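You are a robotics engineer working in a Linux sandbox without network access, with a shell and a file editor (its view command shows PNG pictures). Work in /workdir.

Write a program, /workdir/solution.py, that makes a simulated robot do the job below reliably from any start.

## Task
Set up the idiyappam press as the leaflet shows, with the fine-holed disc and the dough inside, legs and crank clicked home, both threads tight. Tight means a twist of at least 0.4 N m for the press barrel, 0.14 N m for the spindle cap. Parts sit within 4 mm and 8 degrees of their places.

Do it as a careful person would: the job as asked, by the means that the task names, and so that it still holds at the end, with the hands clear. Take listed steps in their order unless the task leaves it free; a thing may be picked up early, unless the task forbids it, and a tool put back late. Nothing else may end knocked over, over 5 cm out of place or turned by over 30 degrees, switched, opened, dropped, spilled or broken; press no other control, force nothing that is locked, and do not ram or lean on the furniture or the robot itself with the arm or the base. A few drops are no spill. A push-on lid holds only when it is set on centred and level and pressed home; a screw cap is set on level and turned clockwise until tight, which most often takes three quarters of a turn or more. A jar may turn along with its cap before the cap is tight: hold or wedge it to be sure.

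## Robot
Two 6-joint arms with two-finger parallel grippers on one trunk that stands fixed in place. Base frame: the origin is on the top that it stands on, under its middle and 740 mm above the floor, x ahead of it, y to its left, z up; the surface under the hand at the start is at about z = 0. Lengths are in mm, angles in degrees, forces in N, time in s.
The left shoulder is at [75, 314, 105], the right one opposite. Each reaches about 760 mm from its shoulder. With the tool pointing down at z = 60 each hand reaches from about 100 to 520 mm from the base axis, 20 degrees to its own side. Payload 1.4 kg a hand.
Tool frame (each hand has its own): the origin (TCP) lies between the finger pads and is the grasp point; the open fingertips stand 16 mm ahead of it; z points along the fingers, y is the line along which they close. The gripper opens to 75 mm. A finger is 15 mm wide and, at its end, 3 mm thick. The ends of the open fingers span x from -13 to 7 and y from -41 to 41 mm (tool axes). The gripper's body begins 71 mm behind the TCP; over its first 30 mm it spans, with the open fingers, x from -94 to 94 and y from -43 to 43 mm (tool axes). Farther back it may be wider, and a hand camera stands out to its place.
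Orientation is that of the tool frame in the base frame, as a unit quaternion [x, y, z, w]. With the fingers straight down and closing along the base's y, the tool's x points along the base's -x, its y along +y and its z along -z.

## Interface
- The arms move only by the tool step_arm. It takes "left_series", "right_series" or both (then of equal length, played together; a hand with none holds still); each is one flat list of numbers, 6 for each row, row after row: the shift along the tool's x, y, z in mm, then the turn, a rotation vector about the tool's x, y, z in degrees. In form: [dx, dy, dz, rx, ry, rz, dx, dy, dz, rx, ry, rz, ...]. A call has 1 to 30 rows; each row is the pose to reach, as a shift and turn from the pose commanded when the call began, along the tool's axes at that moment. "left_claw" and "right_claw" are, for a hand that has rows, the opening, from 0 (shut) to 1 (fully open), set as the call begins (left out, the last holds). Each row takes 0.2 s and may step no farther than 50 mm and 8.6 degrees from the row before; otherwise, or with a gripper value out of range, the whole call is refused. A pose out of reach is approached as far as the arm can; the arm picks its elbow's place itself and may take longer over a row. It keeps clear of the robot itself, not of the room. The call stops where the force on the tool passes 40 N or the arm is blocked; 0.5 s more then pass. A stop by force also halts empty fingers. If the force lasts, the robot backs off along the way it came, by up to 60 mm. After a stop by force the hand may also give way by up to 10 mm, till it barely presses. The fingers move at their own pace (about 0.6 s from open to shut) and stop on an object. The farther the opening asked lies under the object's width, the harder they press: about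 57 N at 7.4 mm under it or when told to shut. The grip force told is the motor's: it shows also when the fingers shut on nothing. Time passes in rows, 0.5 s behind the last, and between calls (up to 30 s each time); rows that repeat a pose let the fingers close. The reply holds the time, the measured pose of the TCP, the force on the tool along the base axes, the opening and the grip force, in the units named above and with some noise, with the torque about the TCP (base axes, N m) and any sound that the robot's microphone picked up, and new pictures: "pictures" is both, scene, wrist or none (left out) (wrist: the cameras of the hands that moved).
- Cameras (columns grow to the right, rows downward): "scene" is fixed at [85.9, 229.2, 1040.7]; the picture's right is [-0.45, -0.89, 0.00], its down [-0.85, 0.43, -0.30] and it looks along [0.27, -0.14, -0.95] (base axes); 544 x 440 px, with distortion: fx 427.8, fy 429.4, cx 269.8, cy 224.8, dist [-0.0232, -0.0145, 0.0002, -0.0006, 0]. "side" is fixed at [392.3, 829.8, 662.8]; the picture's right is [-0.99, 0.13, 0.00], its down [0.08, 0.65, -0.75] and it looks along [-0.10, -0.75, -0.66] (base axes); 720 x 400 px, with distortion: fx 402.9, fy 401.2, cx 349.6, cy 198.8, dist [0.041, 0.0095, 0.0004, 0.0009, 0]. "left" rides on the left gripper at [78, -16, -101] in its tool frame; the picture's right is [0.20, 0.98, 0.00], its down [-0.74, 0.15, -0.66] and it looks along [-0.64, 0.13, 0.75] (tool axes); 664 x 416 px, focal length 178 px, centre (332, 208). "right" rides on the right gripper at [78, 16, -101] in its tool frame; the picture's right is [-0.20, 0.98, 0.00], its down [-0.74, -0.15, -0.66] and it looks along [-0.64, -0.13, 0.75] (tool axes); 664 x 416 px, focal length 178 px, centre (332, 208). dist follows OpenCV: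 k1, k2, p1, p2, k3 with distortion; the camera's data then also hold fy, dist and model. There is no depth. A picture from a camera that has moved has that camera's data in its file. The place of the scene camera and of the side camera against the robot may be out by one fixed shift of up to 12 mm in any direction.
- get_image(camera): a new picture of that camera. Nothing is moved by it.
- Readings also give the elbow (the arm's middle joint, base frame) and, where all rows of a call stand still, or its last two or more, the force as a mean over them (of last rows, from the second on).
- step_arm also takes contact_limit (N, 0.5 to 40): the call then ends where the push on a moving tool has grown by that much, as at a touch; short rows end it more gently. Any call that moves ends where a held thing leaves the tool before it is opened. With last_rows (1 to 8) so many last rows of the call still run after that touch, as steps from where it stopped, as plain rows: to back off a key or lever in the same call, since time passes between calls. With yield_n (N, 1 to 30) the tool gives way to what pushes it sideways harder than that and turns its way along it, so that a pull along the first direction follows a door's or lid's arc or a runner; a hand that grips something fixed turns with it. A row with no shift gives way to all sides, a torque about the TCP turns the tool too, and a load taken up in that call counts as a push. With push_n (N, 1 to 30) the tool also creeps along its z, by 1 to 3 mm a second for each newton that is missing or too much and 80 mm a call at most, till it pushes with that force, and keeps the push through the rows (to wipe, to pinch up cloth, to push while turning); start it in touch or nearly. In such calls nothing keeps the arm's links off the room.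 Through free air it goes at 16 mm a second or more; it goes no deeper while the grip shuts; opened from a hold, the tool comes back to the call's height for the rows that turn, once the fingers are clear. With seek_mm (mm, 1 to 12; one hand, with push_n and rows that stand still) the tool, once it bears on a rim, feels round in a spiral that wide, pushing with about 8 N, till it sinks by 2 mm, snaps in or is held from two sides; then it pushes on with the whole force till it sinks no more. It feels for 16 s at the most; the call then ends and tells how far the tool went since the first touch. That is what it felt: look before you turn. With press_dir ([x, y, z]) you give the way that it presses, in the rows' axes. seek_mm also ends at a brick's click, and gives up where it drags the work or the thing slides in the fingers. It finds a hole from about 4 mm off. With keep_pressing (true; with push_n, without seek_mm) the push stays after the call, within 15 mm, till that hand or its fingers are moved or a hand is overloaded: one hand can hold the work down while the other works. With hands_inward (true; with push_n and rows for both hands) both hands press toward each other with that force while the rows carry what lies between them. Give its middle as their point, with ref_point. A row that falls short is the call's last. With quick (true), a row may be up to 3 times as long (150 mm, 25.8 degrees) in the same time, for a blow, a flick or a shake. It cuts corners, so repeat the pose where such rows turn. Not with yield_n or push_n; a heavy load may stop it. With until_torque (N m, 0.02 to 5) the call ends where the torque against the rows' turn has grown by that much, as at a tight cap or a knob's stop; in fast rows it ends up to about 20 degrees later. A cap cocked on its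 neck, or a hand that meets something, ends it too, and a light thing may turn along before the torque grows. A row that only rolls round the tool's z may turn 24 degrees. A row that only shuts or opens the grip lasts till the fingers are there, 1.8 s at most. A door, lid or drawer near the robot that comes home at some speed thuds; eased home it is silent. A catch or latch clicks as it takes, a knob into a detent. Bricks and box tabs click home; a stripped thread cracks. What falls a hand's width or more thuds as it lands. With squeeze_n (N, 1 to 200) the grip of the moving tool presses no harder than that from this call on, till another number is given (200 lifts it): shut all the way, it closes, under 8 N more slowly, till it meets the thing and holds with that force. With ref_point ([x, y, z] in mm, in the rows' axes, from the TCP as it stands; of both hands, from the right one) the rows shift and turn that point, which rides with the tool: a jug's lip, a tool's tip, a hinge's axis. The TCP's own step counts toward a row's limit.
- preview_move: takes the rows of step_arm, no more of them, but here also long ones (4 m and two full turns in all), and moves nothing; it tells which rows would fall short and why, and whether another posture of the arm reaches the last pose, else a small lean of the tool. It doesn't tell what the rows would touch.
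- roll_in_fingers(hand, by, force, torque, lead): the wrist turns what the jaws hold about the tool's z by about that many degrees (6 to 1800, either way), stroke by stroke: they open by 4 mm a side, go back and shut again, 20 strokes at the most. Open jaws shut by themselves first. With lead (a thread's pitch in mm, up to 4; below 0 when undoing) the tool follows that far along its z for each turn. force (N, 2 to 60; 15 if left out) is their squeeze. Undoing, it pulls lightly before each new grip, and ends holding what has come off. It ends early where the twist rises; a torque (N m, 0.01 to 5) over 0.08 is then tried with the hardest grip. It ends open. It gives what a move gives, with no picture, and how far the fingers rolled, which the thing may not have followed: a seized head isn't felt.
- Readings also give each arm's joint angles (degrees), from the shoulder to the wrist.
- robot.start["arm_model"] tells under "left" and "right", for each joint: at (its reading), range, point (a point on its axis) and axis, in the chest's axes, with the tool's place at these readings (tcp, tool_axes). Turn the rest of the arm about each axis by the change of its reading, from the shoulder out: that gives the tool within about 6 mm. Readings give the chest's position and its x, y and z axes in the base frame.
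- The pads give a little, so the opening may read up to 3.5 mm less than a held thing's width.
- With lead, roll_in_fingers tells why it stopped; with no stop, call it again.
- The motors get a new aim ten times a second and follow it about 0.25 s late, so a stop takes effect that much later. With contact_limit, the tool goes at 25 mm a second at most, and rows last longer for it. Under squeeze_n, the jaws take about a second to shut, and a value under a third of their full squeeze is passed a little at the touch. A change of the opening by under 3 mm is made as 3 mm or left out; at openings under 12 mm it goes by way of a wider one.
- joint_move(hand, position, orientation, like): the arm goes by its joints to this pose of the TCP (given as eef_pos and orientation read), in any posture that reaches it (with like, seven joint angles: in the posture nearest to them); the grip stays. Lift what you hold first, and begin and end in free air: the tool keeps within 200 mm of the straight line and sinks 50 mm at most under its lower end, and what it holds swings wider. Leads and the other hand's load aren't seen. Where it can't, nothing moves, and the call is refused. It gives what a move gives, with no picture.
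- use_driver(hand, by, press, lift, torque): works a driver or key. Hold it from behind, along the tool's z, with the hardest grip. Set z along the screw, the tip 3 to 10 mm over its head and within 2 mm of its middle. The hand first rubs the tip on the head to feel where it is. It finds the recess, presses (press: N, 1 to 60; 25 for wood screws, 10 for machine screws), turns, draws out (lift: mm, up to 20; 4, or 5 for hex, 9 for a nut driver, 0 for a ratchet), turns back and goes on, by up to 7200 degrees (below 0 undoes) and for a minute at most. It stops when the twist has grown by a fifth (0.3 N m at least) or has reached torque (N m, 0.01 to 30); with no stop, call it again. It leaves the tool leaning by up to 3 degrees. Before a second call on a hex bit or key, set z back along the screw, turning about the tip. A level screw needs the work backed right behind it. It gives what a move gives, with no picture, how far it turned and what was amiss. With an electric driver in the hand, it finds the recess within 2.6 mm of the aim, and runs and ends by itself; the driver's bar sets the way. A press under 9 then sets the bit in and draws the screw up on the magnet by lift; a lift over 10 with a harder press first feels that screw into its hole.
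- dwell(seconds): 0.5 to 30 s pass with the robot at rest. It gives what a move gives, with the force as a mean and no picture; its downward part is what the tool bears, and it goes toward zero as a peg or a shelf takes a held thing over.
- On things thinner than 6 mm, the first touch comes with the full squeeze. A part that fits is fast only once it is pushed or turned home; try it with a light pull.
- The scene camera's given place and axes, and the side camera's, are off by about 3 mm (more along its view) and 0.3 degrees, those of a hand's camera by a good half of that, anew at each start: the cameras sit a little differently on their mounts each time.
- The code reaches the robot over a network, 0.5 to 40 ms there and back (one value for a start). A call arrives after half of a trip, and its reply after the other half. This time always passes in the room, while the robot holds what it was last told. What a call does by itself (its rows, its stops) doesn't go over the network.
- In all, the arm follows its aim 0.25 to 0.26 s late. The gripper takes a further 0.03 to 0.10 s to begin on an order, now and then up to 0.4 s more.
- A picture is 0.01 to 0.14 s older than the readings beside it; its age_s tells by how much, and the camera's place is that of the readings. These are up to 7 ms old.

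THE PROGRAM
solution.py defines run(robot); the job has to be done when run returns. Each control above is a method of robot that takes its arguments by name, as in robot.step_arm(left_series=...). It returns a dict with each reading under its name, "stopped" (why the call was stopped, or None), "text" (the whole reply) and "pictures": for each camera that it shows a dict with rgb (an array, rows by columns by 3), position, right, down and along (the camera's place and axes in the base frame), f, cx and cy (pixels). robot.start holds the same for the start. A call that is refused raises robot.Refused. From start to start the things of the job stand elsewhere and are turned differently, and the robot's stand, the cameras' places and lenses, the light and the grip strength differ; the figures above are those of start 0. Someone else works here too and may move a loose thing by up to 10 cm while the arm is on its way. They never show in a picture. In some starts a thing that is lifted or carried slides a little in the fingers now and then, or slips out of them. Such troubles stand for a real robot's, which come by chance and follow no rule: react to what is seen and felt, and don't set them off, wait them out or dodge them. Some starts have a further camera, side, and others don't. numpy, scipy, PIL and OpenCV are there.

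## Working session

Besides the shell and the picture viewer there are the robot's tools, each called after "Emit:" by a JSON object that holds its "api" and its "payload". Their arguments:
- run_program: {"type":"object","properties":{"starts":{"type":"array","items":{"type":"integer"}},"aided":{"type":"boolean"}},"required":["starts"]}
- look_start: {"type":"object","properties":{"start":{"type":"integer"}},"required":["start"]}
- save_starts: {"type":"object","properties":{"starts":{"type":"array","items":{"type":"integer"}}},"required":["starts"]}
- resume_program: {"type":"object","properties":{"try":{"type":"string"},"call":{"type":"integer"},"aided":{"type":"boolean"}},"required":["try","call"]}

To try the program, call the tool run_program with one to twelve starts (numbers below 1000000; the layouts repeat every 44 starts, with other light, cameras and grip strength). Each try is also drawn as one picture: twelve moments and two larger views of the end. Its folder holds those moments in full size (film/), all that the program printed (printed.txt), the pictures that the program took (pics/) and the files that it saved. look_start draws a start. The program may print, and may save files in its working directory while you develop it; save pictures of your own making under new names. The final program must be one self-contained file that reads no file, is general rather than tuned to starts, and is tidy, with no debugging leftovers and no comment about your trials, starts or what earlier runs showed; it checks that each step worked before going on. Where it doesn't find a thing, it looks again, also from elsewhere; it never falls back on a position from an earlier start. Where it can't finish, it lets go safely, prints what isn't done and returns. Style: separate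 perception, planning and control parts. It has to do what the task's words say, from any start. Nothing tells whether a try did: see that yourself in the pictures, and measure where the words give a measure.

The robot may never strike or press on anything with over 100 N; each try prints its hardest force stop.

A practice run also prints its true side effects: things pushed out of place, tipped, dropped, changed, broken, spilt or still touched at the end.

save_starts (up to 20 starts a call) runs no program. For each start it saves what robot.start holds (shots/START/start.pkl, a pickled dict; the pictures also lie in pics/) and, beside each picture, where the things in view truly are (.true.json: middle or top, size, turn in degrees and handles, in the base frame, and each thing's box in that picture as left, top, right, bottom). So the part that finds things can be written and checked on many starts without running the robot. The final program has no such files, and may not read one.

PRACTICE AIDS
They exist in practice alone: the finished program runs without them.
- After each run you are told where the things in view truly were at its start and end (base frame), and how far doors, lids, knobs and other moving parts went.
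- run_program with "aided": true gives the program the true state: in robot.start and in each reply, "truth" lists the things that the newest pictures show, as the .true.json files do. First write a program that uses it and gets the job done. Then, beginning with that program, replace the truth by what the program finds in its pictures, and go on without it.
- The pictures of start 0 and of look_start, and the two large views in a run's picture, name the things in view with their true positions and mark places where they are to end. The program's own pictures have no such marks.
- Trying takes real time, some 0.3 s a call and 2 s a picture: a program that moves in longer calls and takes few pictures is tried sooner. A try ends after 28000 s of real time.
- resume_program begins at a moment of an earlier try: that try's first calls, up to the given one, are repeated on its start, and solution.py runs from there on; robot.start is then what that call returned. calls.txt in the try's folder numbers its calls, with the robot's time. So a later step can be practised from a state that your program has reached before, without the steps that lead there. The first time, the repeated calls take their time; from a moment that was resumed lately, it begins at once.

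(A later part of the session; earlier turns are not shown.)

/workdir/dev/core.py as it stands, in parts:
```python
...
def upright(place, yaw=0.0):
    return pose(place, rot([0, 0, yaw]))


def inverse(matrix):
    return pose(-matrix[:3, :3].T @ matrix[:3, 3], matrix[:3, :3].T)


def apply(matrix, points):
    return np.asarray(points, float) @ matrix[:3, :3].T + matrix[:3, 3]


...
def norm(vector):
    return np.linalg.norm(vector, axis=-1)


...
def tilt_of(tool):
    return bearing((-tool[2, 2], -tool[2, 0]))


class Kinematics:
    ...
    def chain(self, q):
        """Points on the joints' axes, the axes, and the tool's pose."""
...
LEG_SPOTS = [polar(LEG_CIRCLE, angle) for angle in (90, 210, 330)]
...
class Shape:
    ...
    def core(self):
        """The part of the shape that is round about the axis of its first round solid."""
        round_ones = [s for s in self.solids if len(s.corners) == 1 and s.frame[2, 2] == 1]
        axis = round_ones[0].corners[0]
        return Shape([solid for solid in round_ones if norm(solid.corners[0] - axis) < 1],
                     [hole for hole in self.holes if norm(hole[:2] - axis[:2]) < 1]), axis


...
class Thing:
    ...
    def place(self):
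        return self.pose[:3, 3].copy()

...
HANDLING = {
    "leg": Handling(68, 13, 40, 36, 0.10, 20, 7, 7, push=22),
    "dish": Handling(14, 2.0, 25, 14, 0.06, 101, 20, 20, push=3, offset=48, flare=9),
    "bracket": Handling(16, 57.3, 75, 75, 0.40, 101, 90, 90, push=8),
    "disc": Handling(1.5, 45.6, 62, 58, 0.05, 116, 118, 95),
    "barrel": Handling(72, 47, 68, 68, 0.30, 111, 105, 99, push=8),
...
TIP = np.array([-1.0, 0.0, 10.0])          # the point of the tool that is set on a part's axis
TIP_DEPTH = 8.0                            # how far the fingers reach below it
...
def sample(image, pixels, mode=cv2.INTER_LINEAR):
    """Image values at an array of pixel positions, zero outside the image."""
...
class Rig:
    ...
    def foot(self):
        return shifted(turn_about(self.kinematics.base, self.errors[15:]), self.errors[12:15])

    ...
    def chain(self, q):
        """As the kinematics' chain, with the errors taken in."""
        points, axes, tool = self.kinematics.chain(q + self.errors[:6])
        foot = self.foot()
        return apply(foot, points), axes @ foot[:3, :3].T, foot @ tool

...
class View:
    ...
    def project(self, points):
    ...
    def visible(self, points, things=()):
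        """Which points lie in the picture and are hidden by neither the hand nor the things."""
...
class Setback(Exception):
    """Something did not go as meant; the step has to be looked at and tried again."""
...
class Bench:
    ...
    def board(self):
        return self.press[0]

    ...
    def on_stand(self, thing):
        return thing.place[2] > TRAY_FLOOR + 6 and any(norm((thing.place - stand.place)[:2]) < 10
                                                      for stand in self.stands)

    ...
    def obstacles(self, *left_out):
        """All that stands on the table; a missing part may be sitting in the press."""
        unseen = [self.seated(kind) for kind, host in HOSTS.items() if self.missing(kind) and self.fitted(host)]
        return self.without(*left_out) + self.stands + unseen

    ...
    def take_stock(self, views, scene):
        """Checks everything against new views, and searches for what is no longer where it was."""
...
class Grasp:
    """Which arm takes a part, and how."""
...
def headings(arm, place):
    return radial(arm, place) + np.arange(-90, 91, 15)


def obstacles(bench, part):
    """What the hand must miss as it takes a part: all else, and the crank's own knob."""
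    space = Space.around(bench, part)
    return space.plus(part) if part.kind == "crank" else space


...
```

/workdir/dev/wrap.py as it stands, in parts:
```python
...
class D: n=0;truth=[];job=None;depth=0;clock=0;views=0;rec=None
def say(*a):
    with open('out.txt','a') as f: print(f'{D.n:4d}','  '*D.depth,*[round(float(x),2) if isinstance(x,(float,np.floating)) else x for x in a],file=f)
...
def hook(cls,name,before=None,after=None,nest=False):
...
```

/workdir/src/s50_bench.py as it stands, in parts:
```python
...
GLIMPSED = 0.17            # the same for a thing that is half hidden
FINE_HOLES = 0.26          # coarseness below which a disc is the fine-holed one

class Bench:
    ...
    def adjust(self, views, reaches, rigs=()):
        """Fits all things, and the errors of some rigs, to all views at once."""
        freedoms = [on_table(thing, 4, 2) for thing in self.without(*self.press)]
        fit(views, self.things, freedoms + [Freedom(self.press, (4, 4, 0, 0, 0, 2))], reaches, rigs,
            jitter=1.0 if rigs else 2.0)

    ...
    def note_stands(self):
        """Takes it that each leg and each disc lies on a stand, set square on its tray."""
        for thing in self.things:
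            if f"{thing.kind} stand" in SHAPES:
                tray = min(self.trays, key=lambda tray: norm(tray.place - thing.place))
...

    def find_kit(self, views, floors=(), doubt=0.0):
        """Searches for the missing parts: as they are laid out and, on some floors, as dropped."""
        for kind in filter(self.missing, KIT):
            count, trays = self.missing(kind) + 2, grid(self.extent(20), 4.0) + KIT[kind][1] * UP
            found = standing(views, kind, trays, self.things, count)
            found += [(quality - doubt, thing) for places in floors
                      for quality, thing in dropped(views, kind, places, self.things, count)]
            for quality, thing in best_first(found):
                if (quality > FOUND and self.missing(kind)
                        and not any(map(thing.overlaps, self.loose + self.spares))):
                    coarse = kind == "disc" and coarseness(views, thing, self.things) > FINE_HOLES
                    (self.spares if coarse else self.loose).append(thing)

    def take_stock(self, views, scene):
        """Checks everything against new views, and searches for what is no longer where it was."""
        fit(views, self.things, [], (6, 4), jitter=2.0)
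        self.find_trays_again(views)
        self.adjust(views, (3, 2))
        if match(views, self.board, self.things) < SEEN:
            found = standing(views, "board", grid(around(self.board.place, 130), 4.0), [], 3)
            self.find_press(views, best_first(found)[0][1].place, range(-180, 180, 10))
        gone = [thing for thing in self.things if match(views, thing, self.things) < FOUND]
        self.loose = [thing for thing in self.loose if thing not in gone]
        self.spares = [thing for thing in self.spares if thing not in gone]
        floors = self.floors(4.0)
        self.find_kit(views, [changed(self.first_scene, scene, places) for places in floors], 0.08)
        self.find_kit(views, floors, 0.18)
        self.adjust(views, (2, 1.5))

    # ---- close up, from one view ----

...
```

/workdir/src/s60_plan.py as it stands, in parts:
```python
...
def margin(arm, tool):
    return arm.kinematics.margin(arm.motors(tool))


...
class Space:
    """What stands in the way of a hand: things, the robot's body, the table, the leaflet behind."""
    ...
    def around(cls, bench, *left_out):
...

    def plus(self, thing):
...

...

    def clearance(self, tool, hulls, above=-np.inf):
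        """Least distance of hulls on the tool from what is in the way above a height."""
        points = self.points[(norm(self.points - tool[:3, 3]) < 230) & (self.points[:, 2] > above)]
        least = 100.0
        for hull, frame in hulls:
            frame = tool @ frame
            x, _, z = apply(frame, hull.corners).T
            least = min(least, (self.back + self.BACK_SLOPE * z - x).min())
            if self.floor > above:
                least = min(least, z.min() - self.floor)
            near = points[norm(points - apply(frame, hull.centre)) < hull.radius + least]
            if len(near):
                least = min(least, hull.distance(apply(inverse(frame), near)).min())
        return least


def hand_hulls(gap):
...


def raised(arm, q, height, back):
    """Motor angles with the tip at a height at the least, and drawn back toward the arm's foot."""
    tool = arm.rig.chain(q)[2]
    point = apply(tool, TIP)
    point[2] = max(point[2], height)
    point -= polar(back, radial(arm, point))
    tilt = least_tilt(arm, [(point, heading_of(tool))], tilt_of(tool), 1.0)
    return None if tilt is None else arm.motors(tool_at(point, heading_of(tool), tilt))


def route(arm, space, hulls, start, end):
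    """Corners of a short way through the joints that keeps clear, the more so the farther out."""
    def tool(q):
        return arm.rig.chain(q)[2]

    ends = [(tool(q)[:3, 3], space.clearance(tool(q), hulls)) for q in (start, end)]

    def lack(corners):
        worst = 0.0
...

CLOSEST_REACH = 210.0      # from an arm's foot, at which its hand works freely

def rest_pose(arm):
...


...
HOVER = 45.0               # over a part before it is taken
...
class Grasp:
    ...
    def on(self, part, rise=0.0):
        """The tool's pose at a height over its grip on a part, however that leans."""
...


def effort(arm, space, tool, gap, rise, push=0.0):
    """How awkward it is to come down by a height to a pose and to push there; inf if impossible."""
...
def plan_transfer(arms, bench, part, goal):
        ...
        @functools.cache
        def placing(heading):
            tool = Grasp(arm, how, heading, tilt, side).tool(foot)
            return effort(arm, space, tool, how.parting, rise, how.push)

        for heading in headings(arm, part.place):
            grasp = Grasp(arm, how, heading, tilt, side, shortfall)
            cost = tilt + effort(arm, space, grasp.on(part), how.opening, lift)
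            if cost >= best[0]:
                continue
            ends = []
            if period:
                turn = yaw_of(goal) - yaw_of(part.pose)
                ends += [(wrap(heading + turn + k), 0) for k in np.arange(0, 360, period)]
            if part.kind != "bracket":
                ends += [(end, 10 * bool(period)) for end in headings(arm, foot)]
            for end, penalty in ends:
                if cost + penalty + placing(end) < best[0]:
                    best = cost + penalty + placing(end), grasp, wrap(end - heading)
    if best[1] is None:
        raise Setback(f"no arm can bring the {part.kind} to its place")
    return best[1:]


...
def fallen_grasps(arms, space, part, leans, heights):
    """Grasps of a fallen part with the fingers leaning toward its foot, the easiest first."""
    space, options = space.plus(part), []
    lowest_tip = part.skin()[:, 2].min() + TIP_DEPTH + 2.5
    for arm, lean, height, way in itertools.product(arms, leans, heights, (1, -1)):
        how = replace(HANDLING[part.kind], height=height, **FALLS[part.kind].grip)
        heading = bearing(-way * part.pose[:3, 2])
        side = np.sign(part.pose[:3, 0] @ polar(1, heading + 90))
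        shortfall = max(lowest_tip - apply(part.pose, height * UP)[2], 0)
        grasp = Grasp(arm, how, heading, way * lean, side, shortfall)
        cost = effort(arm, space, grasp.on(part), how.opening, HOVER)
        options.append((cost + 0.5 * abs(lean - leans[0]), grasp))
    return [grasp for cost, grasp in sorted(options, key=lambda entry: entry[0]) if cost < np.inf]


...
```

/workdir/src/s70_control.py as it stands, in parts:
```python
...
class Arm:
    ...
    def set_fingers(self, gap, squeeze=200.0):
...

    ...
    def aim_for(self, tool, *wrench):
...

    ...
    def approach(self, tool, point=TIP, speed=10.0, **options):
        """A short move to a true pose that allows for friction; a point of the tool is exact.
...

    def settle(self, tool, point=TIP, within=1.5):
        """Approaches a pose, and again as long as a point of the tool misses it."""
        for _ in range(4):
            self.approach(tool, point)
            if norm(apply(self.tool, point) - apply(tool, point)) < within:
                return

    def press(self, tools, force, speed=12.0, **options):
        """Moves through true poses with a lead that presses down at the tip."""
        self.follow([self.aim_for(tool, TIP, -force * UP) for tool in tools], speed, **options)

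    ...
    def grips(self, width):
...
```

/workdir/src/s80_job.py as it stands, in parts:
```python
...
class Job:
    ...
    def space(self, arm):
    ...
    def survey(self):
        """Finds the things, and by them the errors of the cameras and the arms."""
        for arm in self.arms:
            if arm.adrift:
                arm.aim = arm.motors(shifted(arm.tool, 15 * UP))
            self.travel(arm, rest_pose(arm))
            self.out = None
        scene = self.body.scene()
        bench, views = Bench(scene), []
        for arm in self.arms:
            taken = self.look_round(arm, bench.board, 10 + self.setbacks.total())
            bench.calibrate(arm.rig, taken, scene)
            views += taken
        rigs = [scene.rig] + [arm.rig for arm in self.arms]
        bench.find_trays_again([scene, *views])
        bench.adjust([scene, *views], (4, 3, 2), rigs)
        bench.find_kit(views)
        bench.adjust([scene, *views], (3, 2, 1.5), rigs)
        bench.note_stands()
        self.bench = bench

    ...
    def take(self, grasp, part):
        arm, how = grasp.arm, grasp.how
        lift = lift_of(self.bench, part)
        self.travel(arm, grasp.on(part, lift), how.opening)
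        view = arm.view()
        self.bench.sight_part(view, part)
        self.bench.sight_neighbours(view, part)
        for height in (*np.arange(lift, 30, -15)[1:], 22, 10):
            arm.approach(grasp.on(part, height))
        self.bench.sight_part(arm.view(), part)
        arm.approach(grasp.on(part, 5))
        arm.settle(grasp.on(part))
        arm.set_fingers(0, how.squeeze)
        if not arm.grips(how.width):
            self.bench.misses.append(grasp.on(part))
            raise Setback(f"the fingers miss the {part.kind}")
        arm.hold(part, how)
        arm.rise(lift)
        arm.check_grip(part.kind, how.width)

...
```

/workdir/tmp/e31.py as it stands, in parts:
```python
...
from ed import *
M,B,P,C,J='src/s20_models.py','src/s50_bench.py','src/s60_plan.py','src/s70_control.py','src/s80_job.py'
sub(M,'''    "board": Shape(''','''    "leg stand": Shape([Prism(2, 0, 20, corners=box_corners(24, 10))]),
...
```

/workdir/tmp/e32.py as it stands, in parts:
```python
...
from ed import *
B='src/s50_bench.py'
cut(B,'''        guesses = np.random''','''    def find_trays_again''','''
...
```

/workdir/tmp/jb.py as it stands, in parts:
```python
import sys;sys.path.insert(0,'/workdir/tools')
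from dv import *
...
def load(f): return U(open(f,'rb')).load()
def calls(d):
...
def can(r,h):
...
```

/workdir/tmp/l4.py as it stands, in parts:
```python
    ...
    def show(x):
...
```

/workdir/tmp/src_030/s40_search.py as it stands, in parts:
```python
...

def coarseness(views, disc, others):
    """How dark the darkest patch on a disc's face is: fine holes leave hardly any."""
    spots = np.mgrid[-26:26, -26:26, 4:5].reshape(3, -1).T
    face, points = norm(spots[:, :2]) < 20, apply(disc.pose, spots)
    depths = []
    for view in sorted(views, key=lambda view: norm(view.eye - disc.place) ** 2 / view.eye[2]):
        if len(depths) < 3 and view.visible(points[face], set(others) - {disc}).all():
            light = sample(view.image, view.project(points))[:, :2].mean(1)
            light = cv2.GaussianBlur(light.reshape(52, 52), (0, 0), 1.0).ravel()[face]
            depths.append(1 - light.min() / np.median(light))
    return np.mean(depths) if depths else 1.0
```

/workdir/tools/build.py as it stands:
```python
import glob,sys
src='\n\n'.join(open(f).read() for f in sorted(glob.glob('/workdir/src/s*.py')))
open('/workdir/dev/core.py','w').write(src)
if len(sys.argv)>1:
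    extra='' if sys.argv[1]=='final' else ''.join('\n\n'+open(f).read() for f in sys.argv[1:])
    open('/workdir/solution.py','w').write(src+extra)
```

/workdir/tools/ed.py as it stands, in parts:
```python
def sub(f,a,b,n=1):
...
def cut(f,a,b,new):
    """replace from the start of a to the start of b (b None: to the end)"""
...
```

```bash
cd /workdir; export OMP_NUM_THREADS=1; cp -r src tmp/src_032; cat > tmp/e1.py <<'E'
import sys;sys.path.insert(0,'/workdir/tools')
from ed import *
# settle
cut('src/s70_control.py','    def settle(self','    def press(self','''    def settle(self, tool):
        """Approaches a pose till the tip is there or a little lower; tells whether it came near."""
        for _ in range(6):
            self.approach(tool)
            miss = apply(self.tool, TIP) - apply(tool, TIP)
            if norm(miss[:2]) < 2 and -3.5 < miss[2] < 1.5:
                break
        return norm(miss[:2]) < 5 and miss[2] < 3.5

''')
sub('src/s80_job.py','''        arm.settle(grasp.on(part))
        arm.set_fingers(0, how.squeeze)
        if not arm.grips(how.width):
''','''        if settled := arm.settle(grasp.on(part)):
            arm.set_fingers(0, how.squeeze)
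        if not (settled and arm.grips(how.width)):
''')
# route
cut('src/s60_plan.py','def route(arm','CLOSEST_REACH','''def tucked(q):
    """Motor angles with the hand drawn in and held high, on the same side of the arm's foot."""
    return np.array([q[0], -25, -20, 80, 0, q[5]])


def detours(arm, start, end):
    """Ways through the joints, as their corners: straight, by way of greater heights, or tucked in."""
    ways = [[start, end]]
    for height, back in itertools.product(range(100, 380, 40), (0, 110)):
        first, last = raised(arm, start, height, 0), raised(arm, end, height, back)
        options = [first], [last], [first, last], [first, tucked(start), tucked(end), last]
        ways += [[start, *vias, end] for vias in options if all(via is not None for via in vias)]
    return ways + [[start, tucked(start), tucked(end), end]]


def route(arm, space, hulls, start, end):
    """Corners of a short way through the joints that keeps clear, the more so the farther out."""
    def tool(q):
        return arm.rig.chain(q)[2]

    ends = [(tool(q)[:3, 3], space.clearance(tool(q), hulls)) for q in (start, end)]

    def lack(corners):
        worst = 0.0
        for a, b in zip(corners, corners[1:]):
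            for share in np.linspace(0, 1, 2 + int(abs(b - a).max() / 2.5))[1:]:
                here = tool(a + (b - a) * share)
                need = min(ELBOW_ROOM, *(room + 0.25 * norm(here[:3, 3] - at) for at, room in ends))
                worst = max(worst, need - space.clearance(here, hulls))
                if worst > best[0]:
                    return worst
        return worst

    best = np.inf, None
    for corners in sorted(detours(arm, start, end), key=lambda way: norm(np.diff(way, axis=0)).sum()):
        best = min(best, (lack(corners), corners), key=lambda entry: entry[0])
        if best[0] < 2.0:
            break
    if best[0] > ELBOW_ROOM - 6:
        raise Setback("the hand has no free way")
    return best[1][1:]


''')
sub('src/s60_plan.py','def raised(arm','''ELBOW_ROOM = 32.0          # that a hand keeps from everything as it travels


def raised(arm''')
E
python tmp/e1.py; sed -i 's/ELBOW_ROOM/LEEWAY/g; s/^LEEWAY = 32.0          #/LEEWAY = 32.0              #/' src/s60_plan.py; python tools/build.py; cd tmp; cat > r11.py <<'E'
from jb import *
d='032_start187';R=calls(d)
n,j,_=load(f'/workdir/runs/{d}/step12.pkl');b=j.bench;arm=j.arms[0]
b.loose[0].pose=upright((161,84,0))
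sp=Space.around(b);hulls=hand_hulls(40)
for q1 in (-10,-25,-40):
  for q2 in (-3,-20,-35):
    T=arm.rig.chain(np.array([0,q1,q2,80,0,0.]))[2];print(q1,q2,(T[:3,3]-arm.kinematics.base*(1,1,0)).round(),round(tilt_of(T)),arm.kinematics.margin(np.array([0,q1,q2,80,0,0.])))
print(arm.kinematics.LOW,arm.kinematics.HIGH)
start=can(R[856][2],'left');end=arm.aim_for(rest_pose(arm))
t0=time.time();c=route(arm,sp,hulls,start,end);print(np.array(c),time.time()-t0)
for a,e in zip([start,*c],c):
    for s in np.linspace(0,1,5):
        q=a+(e-a)*s;P,_,T=arm.rig.chain(q);print(q.round(0),T[:3,3].round(0),round(sp.clearance(T,hulls)))
E
python r11.py
```

```text
-10 -3 [255.   7. 241.] 22 8.0
-10 -20 [280.   7. 326.] 39 8.0
-10 -35 [280.   7. 405.] 54 8.0
-25 -3 [213.   7. 295.] 37 8.0
-25 -20 [215.   8. 384.] 54 8.0
-25 -35 [194.   8. 460.] 69 8.0
-40 -3 [158.   8. 336.] 52 8.0
-40 -20 [137.   8. 423.] 69 8.0
-40 -35 [ 97.   9. 491.] 84 8.0
[-148.  -88.  -66.  -88.  -88. -118.] [148. 118.  85.  88.  88. 118.]
[[-80.62  15.52  -1.95  86.77 -17.58  57.1 ]
 [-85.1  -25.   -20.    80.     0.    49.5 ]
 [ 78.2  -25.   -20.    80.     0.    -0.03]
 [ 79.2  -10.46  -3.01  80.51   1.29   0.33]
 [ 78.2  -10.24  -2.99  80.75   0.03  -0.03]] 1.2791070938110352
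[-85.  26.   0.  87. -26.  50.] [198.  42. 115.] 27
[-84.  23.  -0.  87. -24.  51.] [199.  43. 124.] 26
[-83.  21.  -1.  87. -22.  53.] [199.  43. 133.] 26
[-82.  18.  -1.  87. -20.  55.] [200.  44. 142.] 25
[-81.  16.  -2.  87. -18.  57.] [200.  45. 151.] 23
[-81.  16.  -2.  87. -18.  57.] [200.  45. 151.] 23
[-82.   5.  -6.  85. -13.  55.] [183.  33. 206.] 17
[-83.  -5. -11.  83.  -9.  53.] [164.  35. 267.] 12
[-84. -15. -15.  82.  -4.  51.] [143.  52. 332.] 17
[-85. -25. -20.  80.   0.  50.] [120.  88. 396.] 40
[-85. -25. -20.  80.   0.  50.] [120.  88. 396.] 40
[-44. -25. -20.  80.   0.  37.] [240. 175. 392.] 100
[ -3. -25. -20.  80.   0.  25.] [278. 313. 388.] 100
[ 37. -25. -20.  80.   0.  12.] [224. 442. 384.] 100
[ 78. -25. -20.  80.   0.  -0.] [103. 510. 381.] 100
[ 78. -25. -20.  80.   0.  -0.] [103. 510. 381.] 100
[ 78. -21. -16.  80.   0.   0.] [107. 526. 345.] 100
[ 79. -18. -12.  80.   1.   0.] [110. 537. 309.] 100
[ 79. -14.  -7.  80.   1.   0.] [111. 543. 273.] 100
[ 79. -10.  -3.  81.   1.   0.] [112. 544. 238.] 100
[ 79. -10.  -3.  81.   1.   0.] [112. 544. 238.] 100
[ 79. -10.  -3.  81.   1.   0.] [112. 544. 238.] 100
[ 79. -10.  -3.  81.   1.   0.] [112. 544. 237.] 100
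[ 78. -10.  -3.  81.   0.   0.] [113. 543. 237.] 100
[ 78. -10.  -3.  81.   0.  -0.] [113. 543. 237.] 100
```

```bash
cd /workdir; export OMP_NUM_THREADS=1; cat > tmp/e2.py <<'E'
import sys;sys.path.insert(0,'/workdir/tools')
from ed import *
f='src/s60_plan.py'
sub(f,'''    ends = [(tool(q)[:3, 3], space.clearance(tool(q), hulls)) for q in (start, end)]
''','''    ends = [(tool(q)[:3, 3], space.clearance(tool(q), hulls)) for q in (start, end)]
    touching = min(0.0, *(room for _, room in ends)) - 3
''')
sub(f,'''                need = min(LEEWAY, *(room + 0.25 * norm(here[:3, 3] - at) for at, room in ends))
                worst = max(worst, need - space.clearance(here, hulls))
                if worst > best[0]:
''','''                need = min(LEEWAY, *(room + 0.25 * norm(here[:3, 3] - at) for at, room in ends))
                clear = space.clearance(here, hulls)
                worst = max(worst, need - clear if clear > touching else np.inf)
                if worst >= best[0]:
''')
sub(f,'''    if best[0] > LEEWAY - 6:
''','''    if best[1] is None:
''')
sub(f,'''    def clearance(self, tool''','''    def pinched(self, tool, how):
        """Whether anything lies in the way of the fingers as they shut on a part."""
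        x, y, z = abs(apply(inverse(tool), self.points)).T
        return ((x < 8) & (y > how.width / 2) & (y < how.opening / 2) & (z < 16)).any()

    def clearance(self, tool''')
sub(f,'''            if cost >= best[0]:
                continue
            ends = []
''','''            if cost >= best[0] or space.pinched(grasp.on(part), how):
                continue
            ends = []
''')
sub(f,'''    space, options = space.plus(part), []
''','''    with_part, options = space.plus(part), []
''')
sub(f,'''        cost = effort(arm, space, grasp.on(part), how.opening, HOVER)
        options.append((cost + 0.5 * abs(lean - leans[0]), grasp))
''','''        if not space.pinched(grasp.on(part), how):
            cost = effort(arm, with_part, grasp.on(part), how.opening, HOVER)
            options.append((cost + 0.5 * abs(lean - leans[0]), grasp))
''')
f='src/s40_search.py'
cut(f,'def coarseness',None,'''def coarseness(views, disc, others):
    """How dark the darkest hole in a disc's face is beside the brass: fine holes hardly show."""
    spots = np.mgrid[-26:26, -26:26, 4:5].reshape(3, -1).T
    face, points = norm(spots[:, :2]) < 17, apply(disc.pose, spots)
    brush, depths = cv2.getStructuringElement(cv2.MORPH_ELLIPSE, (17, 17)), []
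    for view in sorted(views, key=lambda view: norm(view.eye - disc.place) ** 2 / view.eye[2]):
        if len(depths) < 3 and view.visible(points[face], set(others) - {disc}).all():
            light = sample(view.image, view.project(points))[:, :2].mean(1)
            light = cv2.GaussianBlur(light.reshape(52, 52), (0, 0), 1.0)
            brass = cv2.morphologyEx(light, cv2.MORPH_CLOSE, brush)
            depths.append(1 - (light / (brass + 1)).ravel()[face].min())
    return np.mean(depths) if depths else 1.0
''')
sub('src/s50_bench.py','FINE_HOLES = 0.26','FINE_HOLES = 0.19')
E
python tmp/e2.py; python tools/build.py; ls tmp/*.py | tr '\n' ' '; grep -l MORPH_CLOSE tmp/*.py; ls runs/*/stock*.pkl | wc -l; cd tmp; python r11.py | tail -26 | head -12
```

```text
tmp/b1.py tmp/c.py tmp/c1.py tmp/c2.py tmp/c3.py tmp/c4.py tmp/c5.py tmp/c6.py tmp/c7.py tmp/d2.py tmp/d3.py tmp/d4.py tmp/dish.py tmp/e1.py tmp/e2.py tmp/e31.py tmp/e32.py tmp/fing.py tmp/fr.py tmp/fr2.py tmp/fr3.py tmp/fr4.py tmp/fr5.py tmp/fr6.py tmp/fr7.py tmp/held.py tmp/held2.py tmp/held3.py tmp/jb.py tmp/k.py tmp/k2.py tmp/k3.py tmp/kit.py tmp/kit2.py tmp/l.py tmp/l1.py tmp/l2.py tmp/l3.py tmp/l4.py tmp/leaf.py tmp/leg.py tmp/moved.py tmp/n1.py tmp/pl.py tmp/r1.py tmp/r10.py tmp/r11.py tmp/r12.py tmp/r13.py tmp/r14.py tmp/r15.py tmp/r16.py tmp/r2.py tmp/r3.py tmp/r4.py tmp/r5.py tmp/r6.py tmp/r7.py tmp/r8.py tmp/r9.py tmp/slides.py tmp/solution_dev030.py tmp/thr.py tmp/track.py tmp/v.py tmp/v1.py tmp/e2.py
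tmp/r15.py
150
 [ 78.2  -10.24  -2.99  80.75   0.03  -0.03]] 0.6418159008026123
[-85.  26.   0.  87. -26.  50.] [198.  42. 115.] 27
[-84.  23.  -0.  87. -24.  51.] [199.  43. 124.] 26
[-83.  21.  -1.  87. -22.  53.] [199.  43. 133.] 26
[-82.  18.  -1.  87. -20.  55.] [200.  44. 142.] 25
[-81.  16.  -2.  87. -18.  57.] [200.  45. 151.] 23
[-81.  16.  -2.  87. -18.  57.] [200.  45. 151.] 23
[-82.   5.  -6.  85. -13.  55.] [183.  33. 206.] 17
[-83.  -5. -11.  83.  -9.  53.] [164.  35. 267.] 12
[-84. -15. -15.  82.  -4.  51.] [143.  52. 332.] 17
[-85. -25. -20.  80.   0.  50.] [120.  88. 396.] 40
[-85. -25. -20.  80.   0.  50.] [120.  88. 396.] 40
```

```bash
cd /workdir; export OMP_NUM_THREADS=1; cat > tmp/e3.py <<'E'
import sys;sys.path.insert(0,'/workdir/tools')
from ed import *
f='src/s50_bench.py'
sub(f,'''                    coarse = kind == "disc" and coarseness(views, thing, self.things) > FINE_HOLES
                    (self.spares if coarse else self.loose).append(thing)
''','''                    (self.spares if kind == "disc" else self.loose).append(thing)

    def choose_disc(self, views):
        """Picks the fine-holed disc out of the spares, unless it is known already."""
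        if self.spares and all(thing.kind != "disc" for thing in self.loose + self.press):
            holes = {disc: coarseness(views, disc, self.things) for disc in self.spares}
            finest = min(holes, key=holes.get)
            if holes[finest] < FINE_HOLES:
                self.spares.remove(finest)
                self.loose.append(finest)
''')
sub(f,'''        self.adjust(views, (2, 1.5))
''','''        self.adjust(views, (2, 1.5))
        self.choose_disc(views)
''')
sub('src/s80_job.py','''        bench.note_stands()
''','''        bench.choose_disc(views)
        bench.note_stands()
''')
E
python tmp/e3.py; python tools/build.py; cat tmp/r15.py; cat tmp/pl.py | head -30; ls runs | awk -F_ '{print $1}' | uniq -c | tail -12
```

```text
import sys;sys.path.insert(0,'tmp')
from jb import *
import random,os
def per_view(views, disc, others,n=4):
    spots = np.mgrid[-26:26, -26:26, 4:5].reshape(3, -1).T
    face, points = norm(spots[:, :2]) < 17, apply(disc.pose, spots)
    depths = []
    for view in sorted(views, key=lambda view: norm(view.eye - disc.place) ** 2 / view.eye[2]):
        if len(depths) < n and view.visible(points[face], set(others) - {disc}).all():
            light = sample(view.image, view.project(points))[:, :2].mean(1).reshape(52,52)
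            fine = cv2.GaussianBlur(light, (0, 0), 1.0)
            a=fine.ravel()[face];closed=cv2.morphologyEx(fine,cv2.MORPH_CLOSE,cv2.getStructuringElement(cv2.MORPH_ELLIPSE,(17,17))).ravel()[face]
            depths.append((1 - a.min() / np.median(a),1-(a/closed).min()))
    return np.array(depths).reshape(-1,2)
F=sorted(glob.glob('runs/03[02]_*/stock*.pkl'));random.seed(1);random.shuffle(F);seen={}
res={}
for f in ['runs/032_start176/stock348.pkl','runs/032_start176/stock376.pkl']+F:
    d=os.path.dirname(f);seen[d]=seen.get(d,0)+1
    if seen[d]>2: continue
    b,V,T,S=load(f);fit(V,b.things,[],(6,4),jitter=2.);b.adjust(V,(3,2))
    for x in b.loose+b.spares:
        if x.kind=='disc' and match(V,x,b.things)>.5:
            c=[t for t in T if 'disc' in t['name']];t=min(c,key=lambda t:norm(true_place(t)-x.place)) if c else None
            name=t['name'] if t and norm(true_place(t)-x.place)<25 else ('fine?' if x in b.loose else 'coarse?')
            p=per_view(V,x,b.things)
            if len(p): res.setdefault(name[:4],[]).append((p[:3,0].mean(),p[:3,0].min(),np.median(p[:3,0]),p[:3,1].mean(),p[:3,1].min(),np.median(p[:3,1])))
for k,v in res.items():
    v=np.array(v);print(k,len(v),'min',v.min(0),'max',v.max(0))
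import sys; sys.path.insert(0,'/workdir/tools')
from dv import *
import truth
class F: pass
for s in map(int,sys.argv[1:]):
    f=F();f.start=pickle.load(open(f'shots/{s}/start.pkl','rb'));b=Body(f);arms=list(b.arms);T=from_truth(truth.things(s))
    B=Bench.__new__(Bench);B.trays=[t for t in T if t.kind=='tray'];B.press=[t for t in T if t.kind=='board'];B.spares=[t for t in T if t.name[:4] in('star','slot')];B.loose=[t for t in T if t not in B.trays+B.press+B.spares]
    out=[];t0=time.time()
    for i,k in enumerate(['leg']*3+['dish','bracket','disc','barrel','dough','piston','cap','crank']):
        c=[t for t in B.loose if t.kind==k]
        if not c: continue
        p=c[0];goal=B.board.pose@pose((LEG_SPOTS[i] if i<3 else 0)+HANDLING[k].home*UP)
        try:
            g,turn=plan_transfer(arms,B,p,goal);out.append(f'{k[:3]} {g.arm.name[0]}{g.tilt}/{g.heading-radial(g.arm,p.place):.0f}/{g.heading+turn-radial(g.arm,goal[:3,3]):.0f}'+('*' if p.shape.period and abs(wrap(yaw_of(p.pose)+turn-yaw_of(goal),p.shape.period))>1 else ''))
        except Setback as e: out.append(k+' NONE')
        p.pose=goal;B.loose.remove(p);B.press.append(p)
        if k in('barrel','cap','crank'):
            g=plan_regrip(arms,B,p,{'barrel':17,'cap':8,'crank':24}[k],96*(k!='crank'));out.append(f'({g.arm.name[0]}{g.tilt})')
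    print(s,B.board.place[:2],*out,round(time.time()-t0))
      1 018
      1 019
     10 020
      4 021
      6 022
      8 023
      8 024
      8 025
      8 026
      8 030
      1 031
      8 032
```

```bash
cd /workdir; export OMP_NUM_THREADS=1; cat > tmp/p1.py <<'E'
import sys;sys.path.insert(0,'tmp')
from jb import *
real=Space.pinched
for f in sorted(glob.glob('runs/03[02]_*/step0.pkl')):
    n,j,_=load(f);b=j.bench
    if not hasattr(b,'stands') or not b.stands: b.stands=[];b.note_stands()
    b.misses=[];b.holes=sorted(LEG_SPOTS, key=lambda spot: -apply(b.board.pose, spot)[0])
    out=[]
    for p in b.loose:
        sp=core.obstacles(b,p);how=HANDLING[p.kind];bad=tot=0
        for arm in j.arms:
          for h in headings(arm,p.place):
            for tilt in (4,16,28):
                g=Grasp(arm,how,h,tilt,1,0. if b.on_stand(p) else max(TIP_DEPTH-1.5-how.height,0))
                if effort(arm,sp,g.on(p),how.opening,45)<np.inf: tot+=1;bad+=sp.pinched(g.on(p),how)
        out.append(f'{p.kind[:3]} {bad}/{tot}')
    print(f[5:17],*out)
E
timeout 550 python tmp/p1.py
```

```text
030_start103 bra 0/39 dis 0/38 bar 0/30 cap 0/36 dis 0/75 pis 0/71 dou 0/71 cra 45/45 leg 0/38 leg 0/29 leg 0/21
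030_start142 bra 0/69 dis 0/39 bar 0/38 cap 0/28 dis 0/33 pis 0/39 dou 0/35 cra 36/36 leg 0/36 leg 0/35 leg 0/37
030_start144 bra 0/78 dis 0/46 bar 0/39 cap 0/27 dis 0/32 pis 0/39 dou 0/36 cra 36/36 leg 0/20 leg 0/22 leg 0/22
030_start184 bra 0/35 dis 0/38 bar 0/16 cap 0/26 dis 0/46 pis 0/42 dou 0/45 cra 37/37 leg 0/39 leg 0/38 leg 0/38
030_start189 bra 0/78 dis 0/45 bar 0/39 cap 0/26 dis 0/30 pis 0/39 dou 0/36 cra 36/36 leg 0/18 leg 0/16 leg 0/20
030_start52/ bra 0/34 dis 0/38 bar 0/16 cap 0/30 dis 0/46 pis 0/42 dou 0/45 cra 37/37 leg 0/39 leg 0/38 leg 0/38
030_start97/ bra 0/78 dis 0/40 bar 0/39 cap 0/28 dis 0/33 pis 0/39 dou 0/36 cra 37/37 leg 0/20 leg 0/22 leg 0/22
030_start98/ bra 0/69 dis 0/39 bar 0/38 cap 0/29 dis 0/33 pis 0/39 dou 0/35 cra 35/35 leg 0/36 leg 0/32 leg 0/36
032_start103 bra 0/39 dis 0/38 bar 0/30 cap 0/36 dis 0/75 pis 0/71 dou 0/71 cra 45/45 leg 0/38 leg 0/30 leg 0/21
032_start142 bra 0/69 dis 0/39 bar 0/38 cap 0/28 dis 0/33 pis 0/39 dou 0/35 cra 36/36 leg 0/36 leg 0/35 leg 0/37
032_start144 bra 0/78 dis 0/46 bar 0/39 cap 0/27 dis 0/32 pis 0/39 dou 0/36 cra 36/36 leg 0/20 leg 0/22 leg 0/22
032_start176 bra 0/36 dis 0/37 bar 0/22 cap 0/32 dis 0/52 pis 0/44 dou 0/46 cra 38/38 leg 0/22 leg 0/19 leg 0/21
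032_start178 bra 0/39 dis 0/38 bar 0/35 cap 0/33 dis 0/75 pis 0/59 dou 0/72 cra 43/43 leg 0/16 leg 0/20 leg 0/22
032_start181 bra 0/78 dis 0/37 bar 0/38 cap 0/22 dis 0/38 pis 0/39 dou 0/37 cra 36/36 leg 0/38 leg 0/38 leg 0/39
032_start184 bra 0/35 dis 0/38 bar 0/16 cap 0/26 dis 0/46 pis 0/42 dou 0/45 cra 37/37 leg 0/39 leg 0/38 leg 0/38
032_start187 bra 0/39 dis 0/37 bar 0/23 cap 0/27 dis 0/75 pis 0/59 dou 0/72 cra 45/45 leg 0/37 leg 0/20 leg 0/22
```

```bash
cd /workdir; export OMP_NUM_THREADS=1; cat > tmp/p2.py <<'E'
import sys;sys.path.insert(0,'tmp')
from jb import *
for f in ['runs/032_start176/stock348.pkl','runs/032_start176/stock376.pkl']+sorted(glob.glob('runs/032_start142/stock*.pkl'))[:3]:
    b,V,T,S=load(f);t0=time.time();b.take_stock(V,S)
    print(f,round(time.time()-t0),[(x.place.round(),x in b.loose,round(coarseness(V,x,b.things),2)) for x in b.things if x.kind=='disc'])
E
timeout 550 python tmp/p2.py
```

```text
runs/032_start176/stock348.pkl 5 [(array([315., -85.,   4.]), True, np.float32(0.12)), (array([ 242., -261.,   14.]), False, np.float32(0.41)), (array([269., -98.,  16.]), False, np.float32(0.75))]
runs/032_start176/stock376.pkl 5 [(array([315., -85.,   4.]), True, np.float32(0.12)), (array([ 242., -261.,   14.]), False, np.float32(0.47)), (array([269., -98.,  16.]), False, np.float32(0.76))]
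runs/032_start142/stock179.pkl 9 [(array([ 242., -377.,   14.]), True, np.float32(0.08)), (array([ 252., -298.,   14.]), False, np.float32(0.59)), (array([ 232., -456.,   14.]), False, np.float32(0.38))]
runs/032_start142/stock277.pkl 8 [(array([ 297., -281.,    4.]), True, np.float32(0.05)), (array([ 252., -297.,   14.]), False, np.float32(0.6)), (array([ 232., -456.,   14.]), False, np.float32(0.4))]
runs/032_start142/stock324.pkl 130 [(array([ 291., -288.,    4.]), True, np.float32(0.05)), (array([ 228., -465.,   14.]), False, np.float32(0.45)), (array([ 243., -306.,   14.]), False, np.float32(0.62))]
```

```bash
cd /workdir; export OMP_NUM_THREADS=1; sed -i 's|(y > how.width / 2) \& (y < how.opening|(y > how.width / 2 + 1.5) \& (y < how.opening|' src/s60_plan.py; grep -n "how.width / 2" src/s60_plan.py; cat >> dev/wrap.py <<'E'
def routed(c,arm,space,hulls,a,b):
    w=[a,*c];m=min(space.clearance(arm.rig.chain(p+(q-p)*s)[2],hulls) for p,q in zip(w,w[1:]) for s in np.linspace(0,1,9))
    if m<4 and D.job.bench: say('TIGHT ROUTE',m,len(c))
hook(None,'route',after=routed)
E
python tools/build.py dev/wrap.py; sed -i "s/'runs\/03\[02\]_\*/'runs\/032_start1[47]*/" tmp/p1.py; python tmp/p1.py; ls dev; cat dev/resume.json 2>/dev/null
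```

```text
62:        return ((x < 8) & (y > how.width / 2 + 1.5) & (y < how.opening / 2) & (z < 16)).any()
032_start142 bra 0/69 dis 0/39 bar 0/38 cap 0/28 dis 0/33 pis 0/39 dou 0/35 cra 0/36 leg 0/36 leg 0/35 leg 0/37
032_start144 bra 0/78 dis 0/46 bar 0/39 cap 0/27 dis 0/32 pis 0/39 dou 0/36 cra 0/36 leg 0/20 leg 0/22 leg 0/22
032_start176 bra 0/36 dis 0/37 bar 0/22 cap 0/32 dis 0/52 pis 0/44 dou 0/46 cra 0/38 leg 0/22 leg 0/19 leg 0/21
032_start178 bra 0/39 dis 0/38 bar 0/35 cap 0/33 dis 0/75 pis 0/59 dou 0/72 cra 0/43 leg 0/16 leg 0/20 leg 0/22
__pycache__
base0.py
base1.py
base2.py
core.py
drop.py
e1.py
kin.py
lab.py
wrap.py
```

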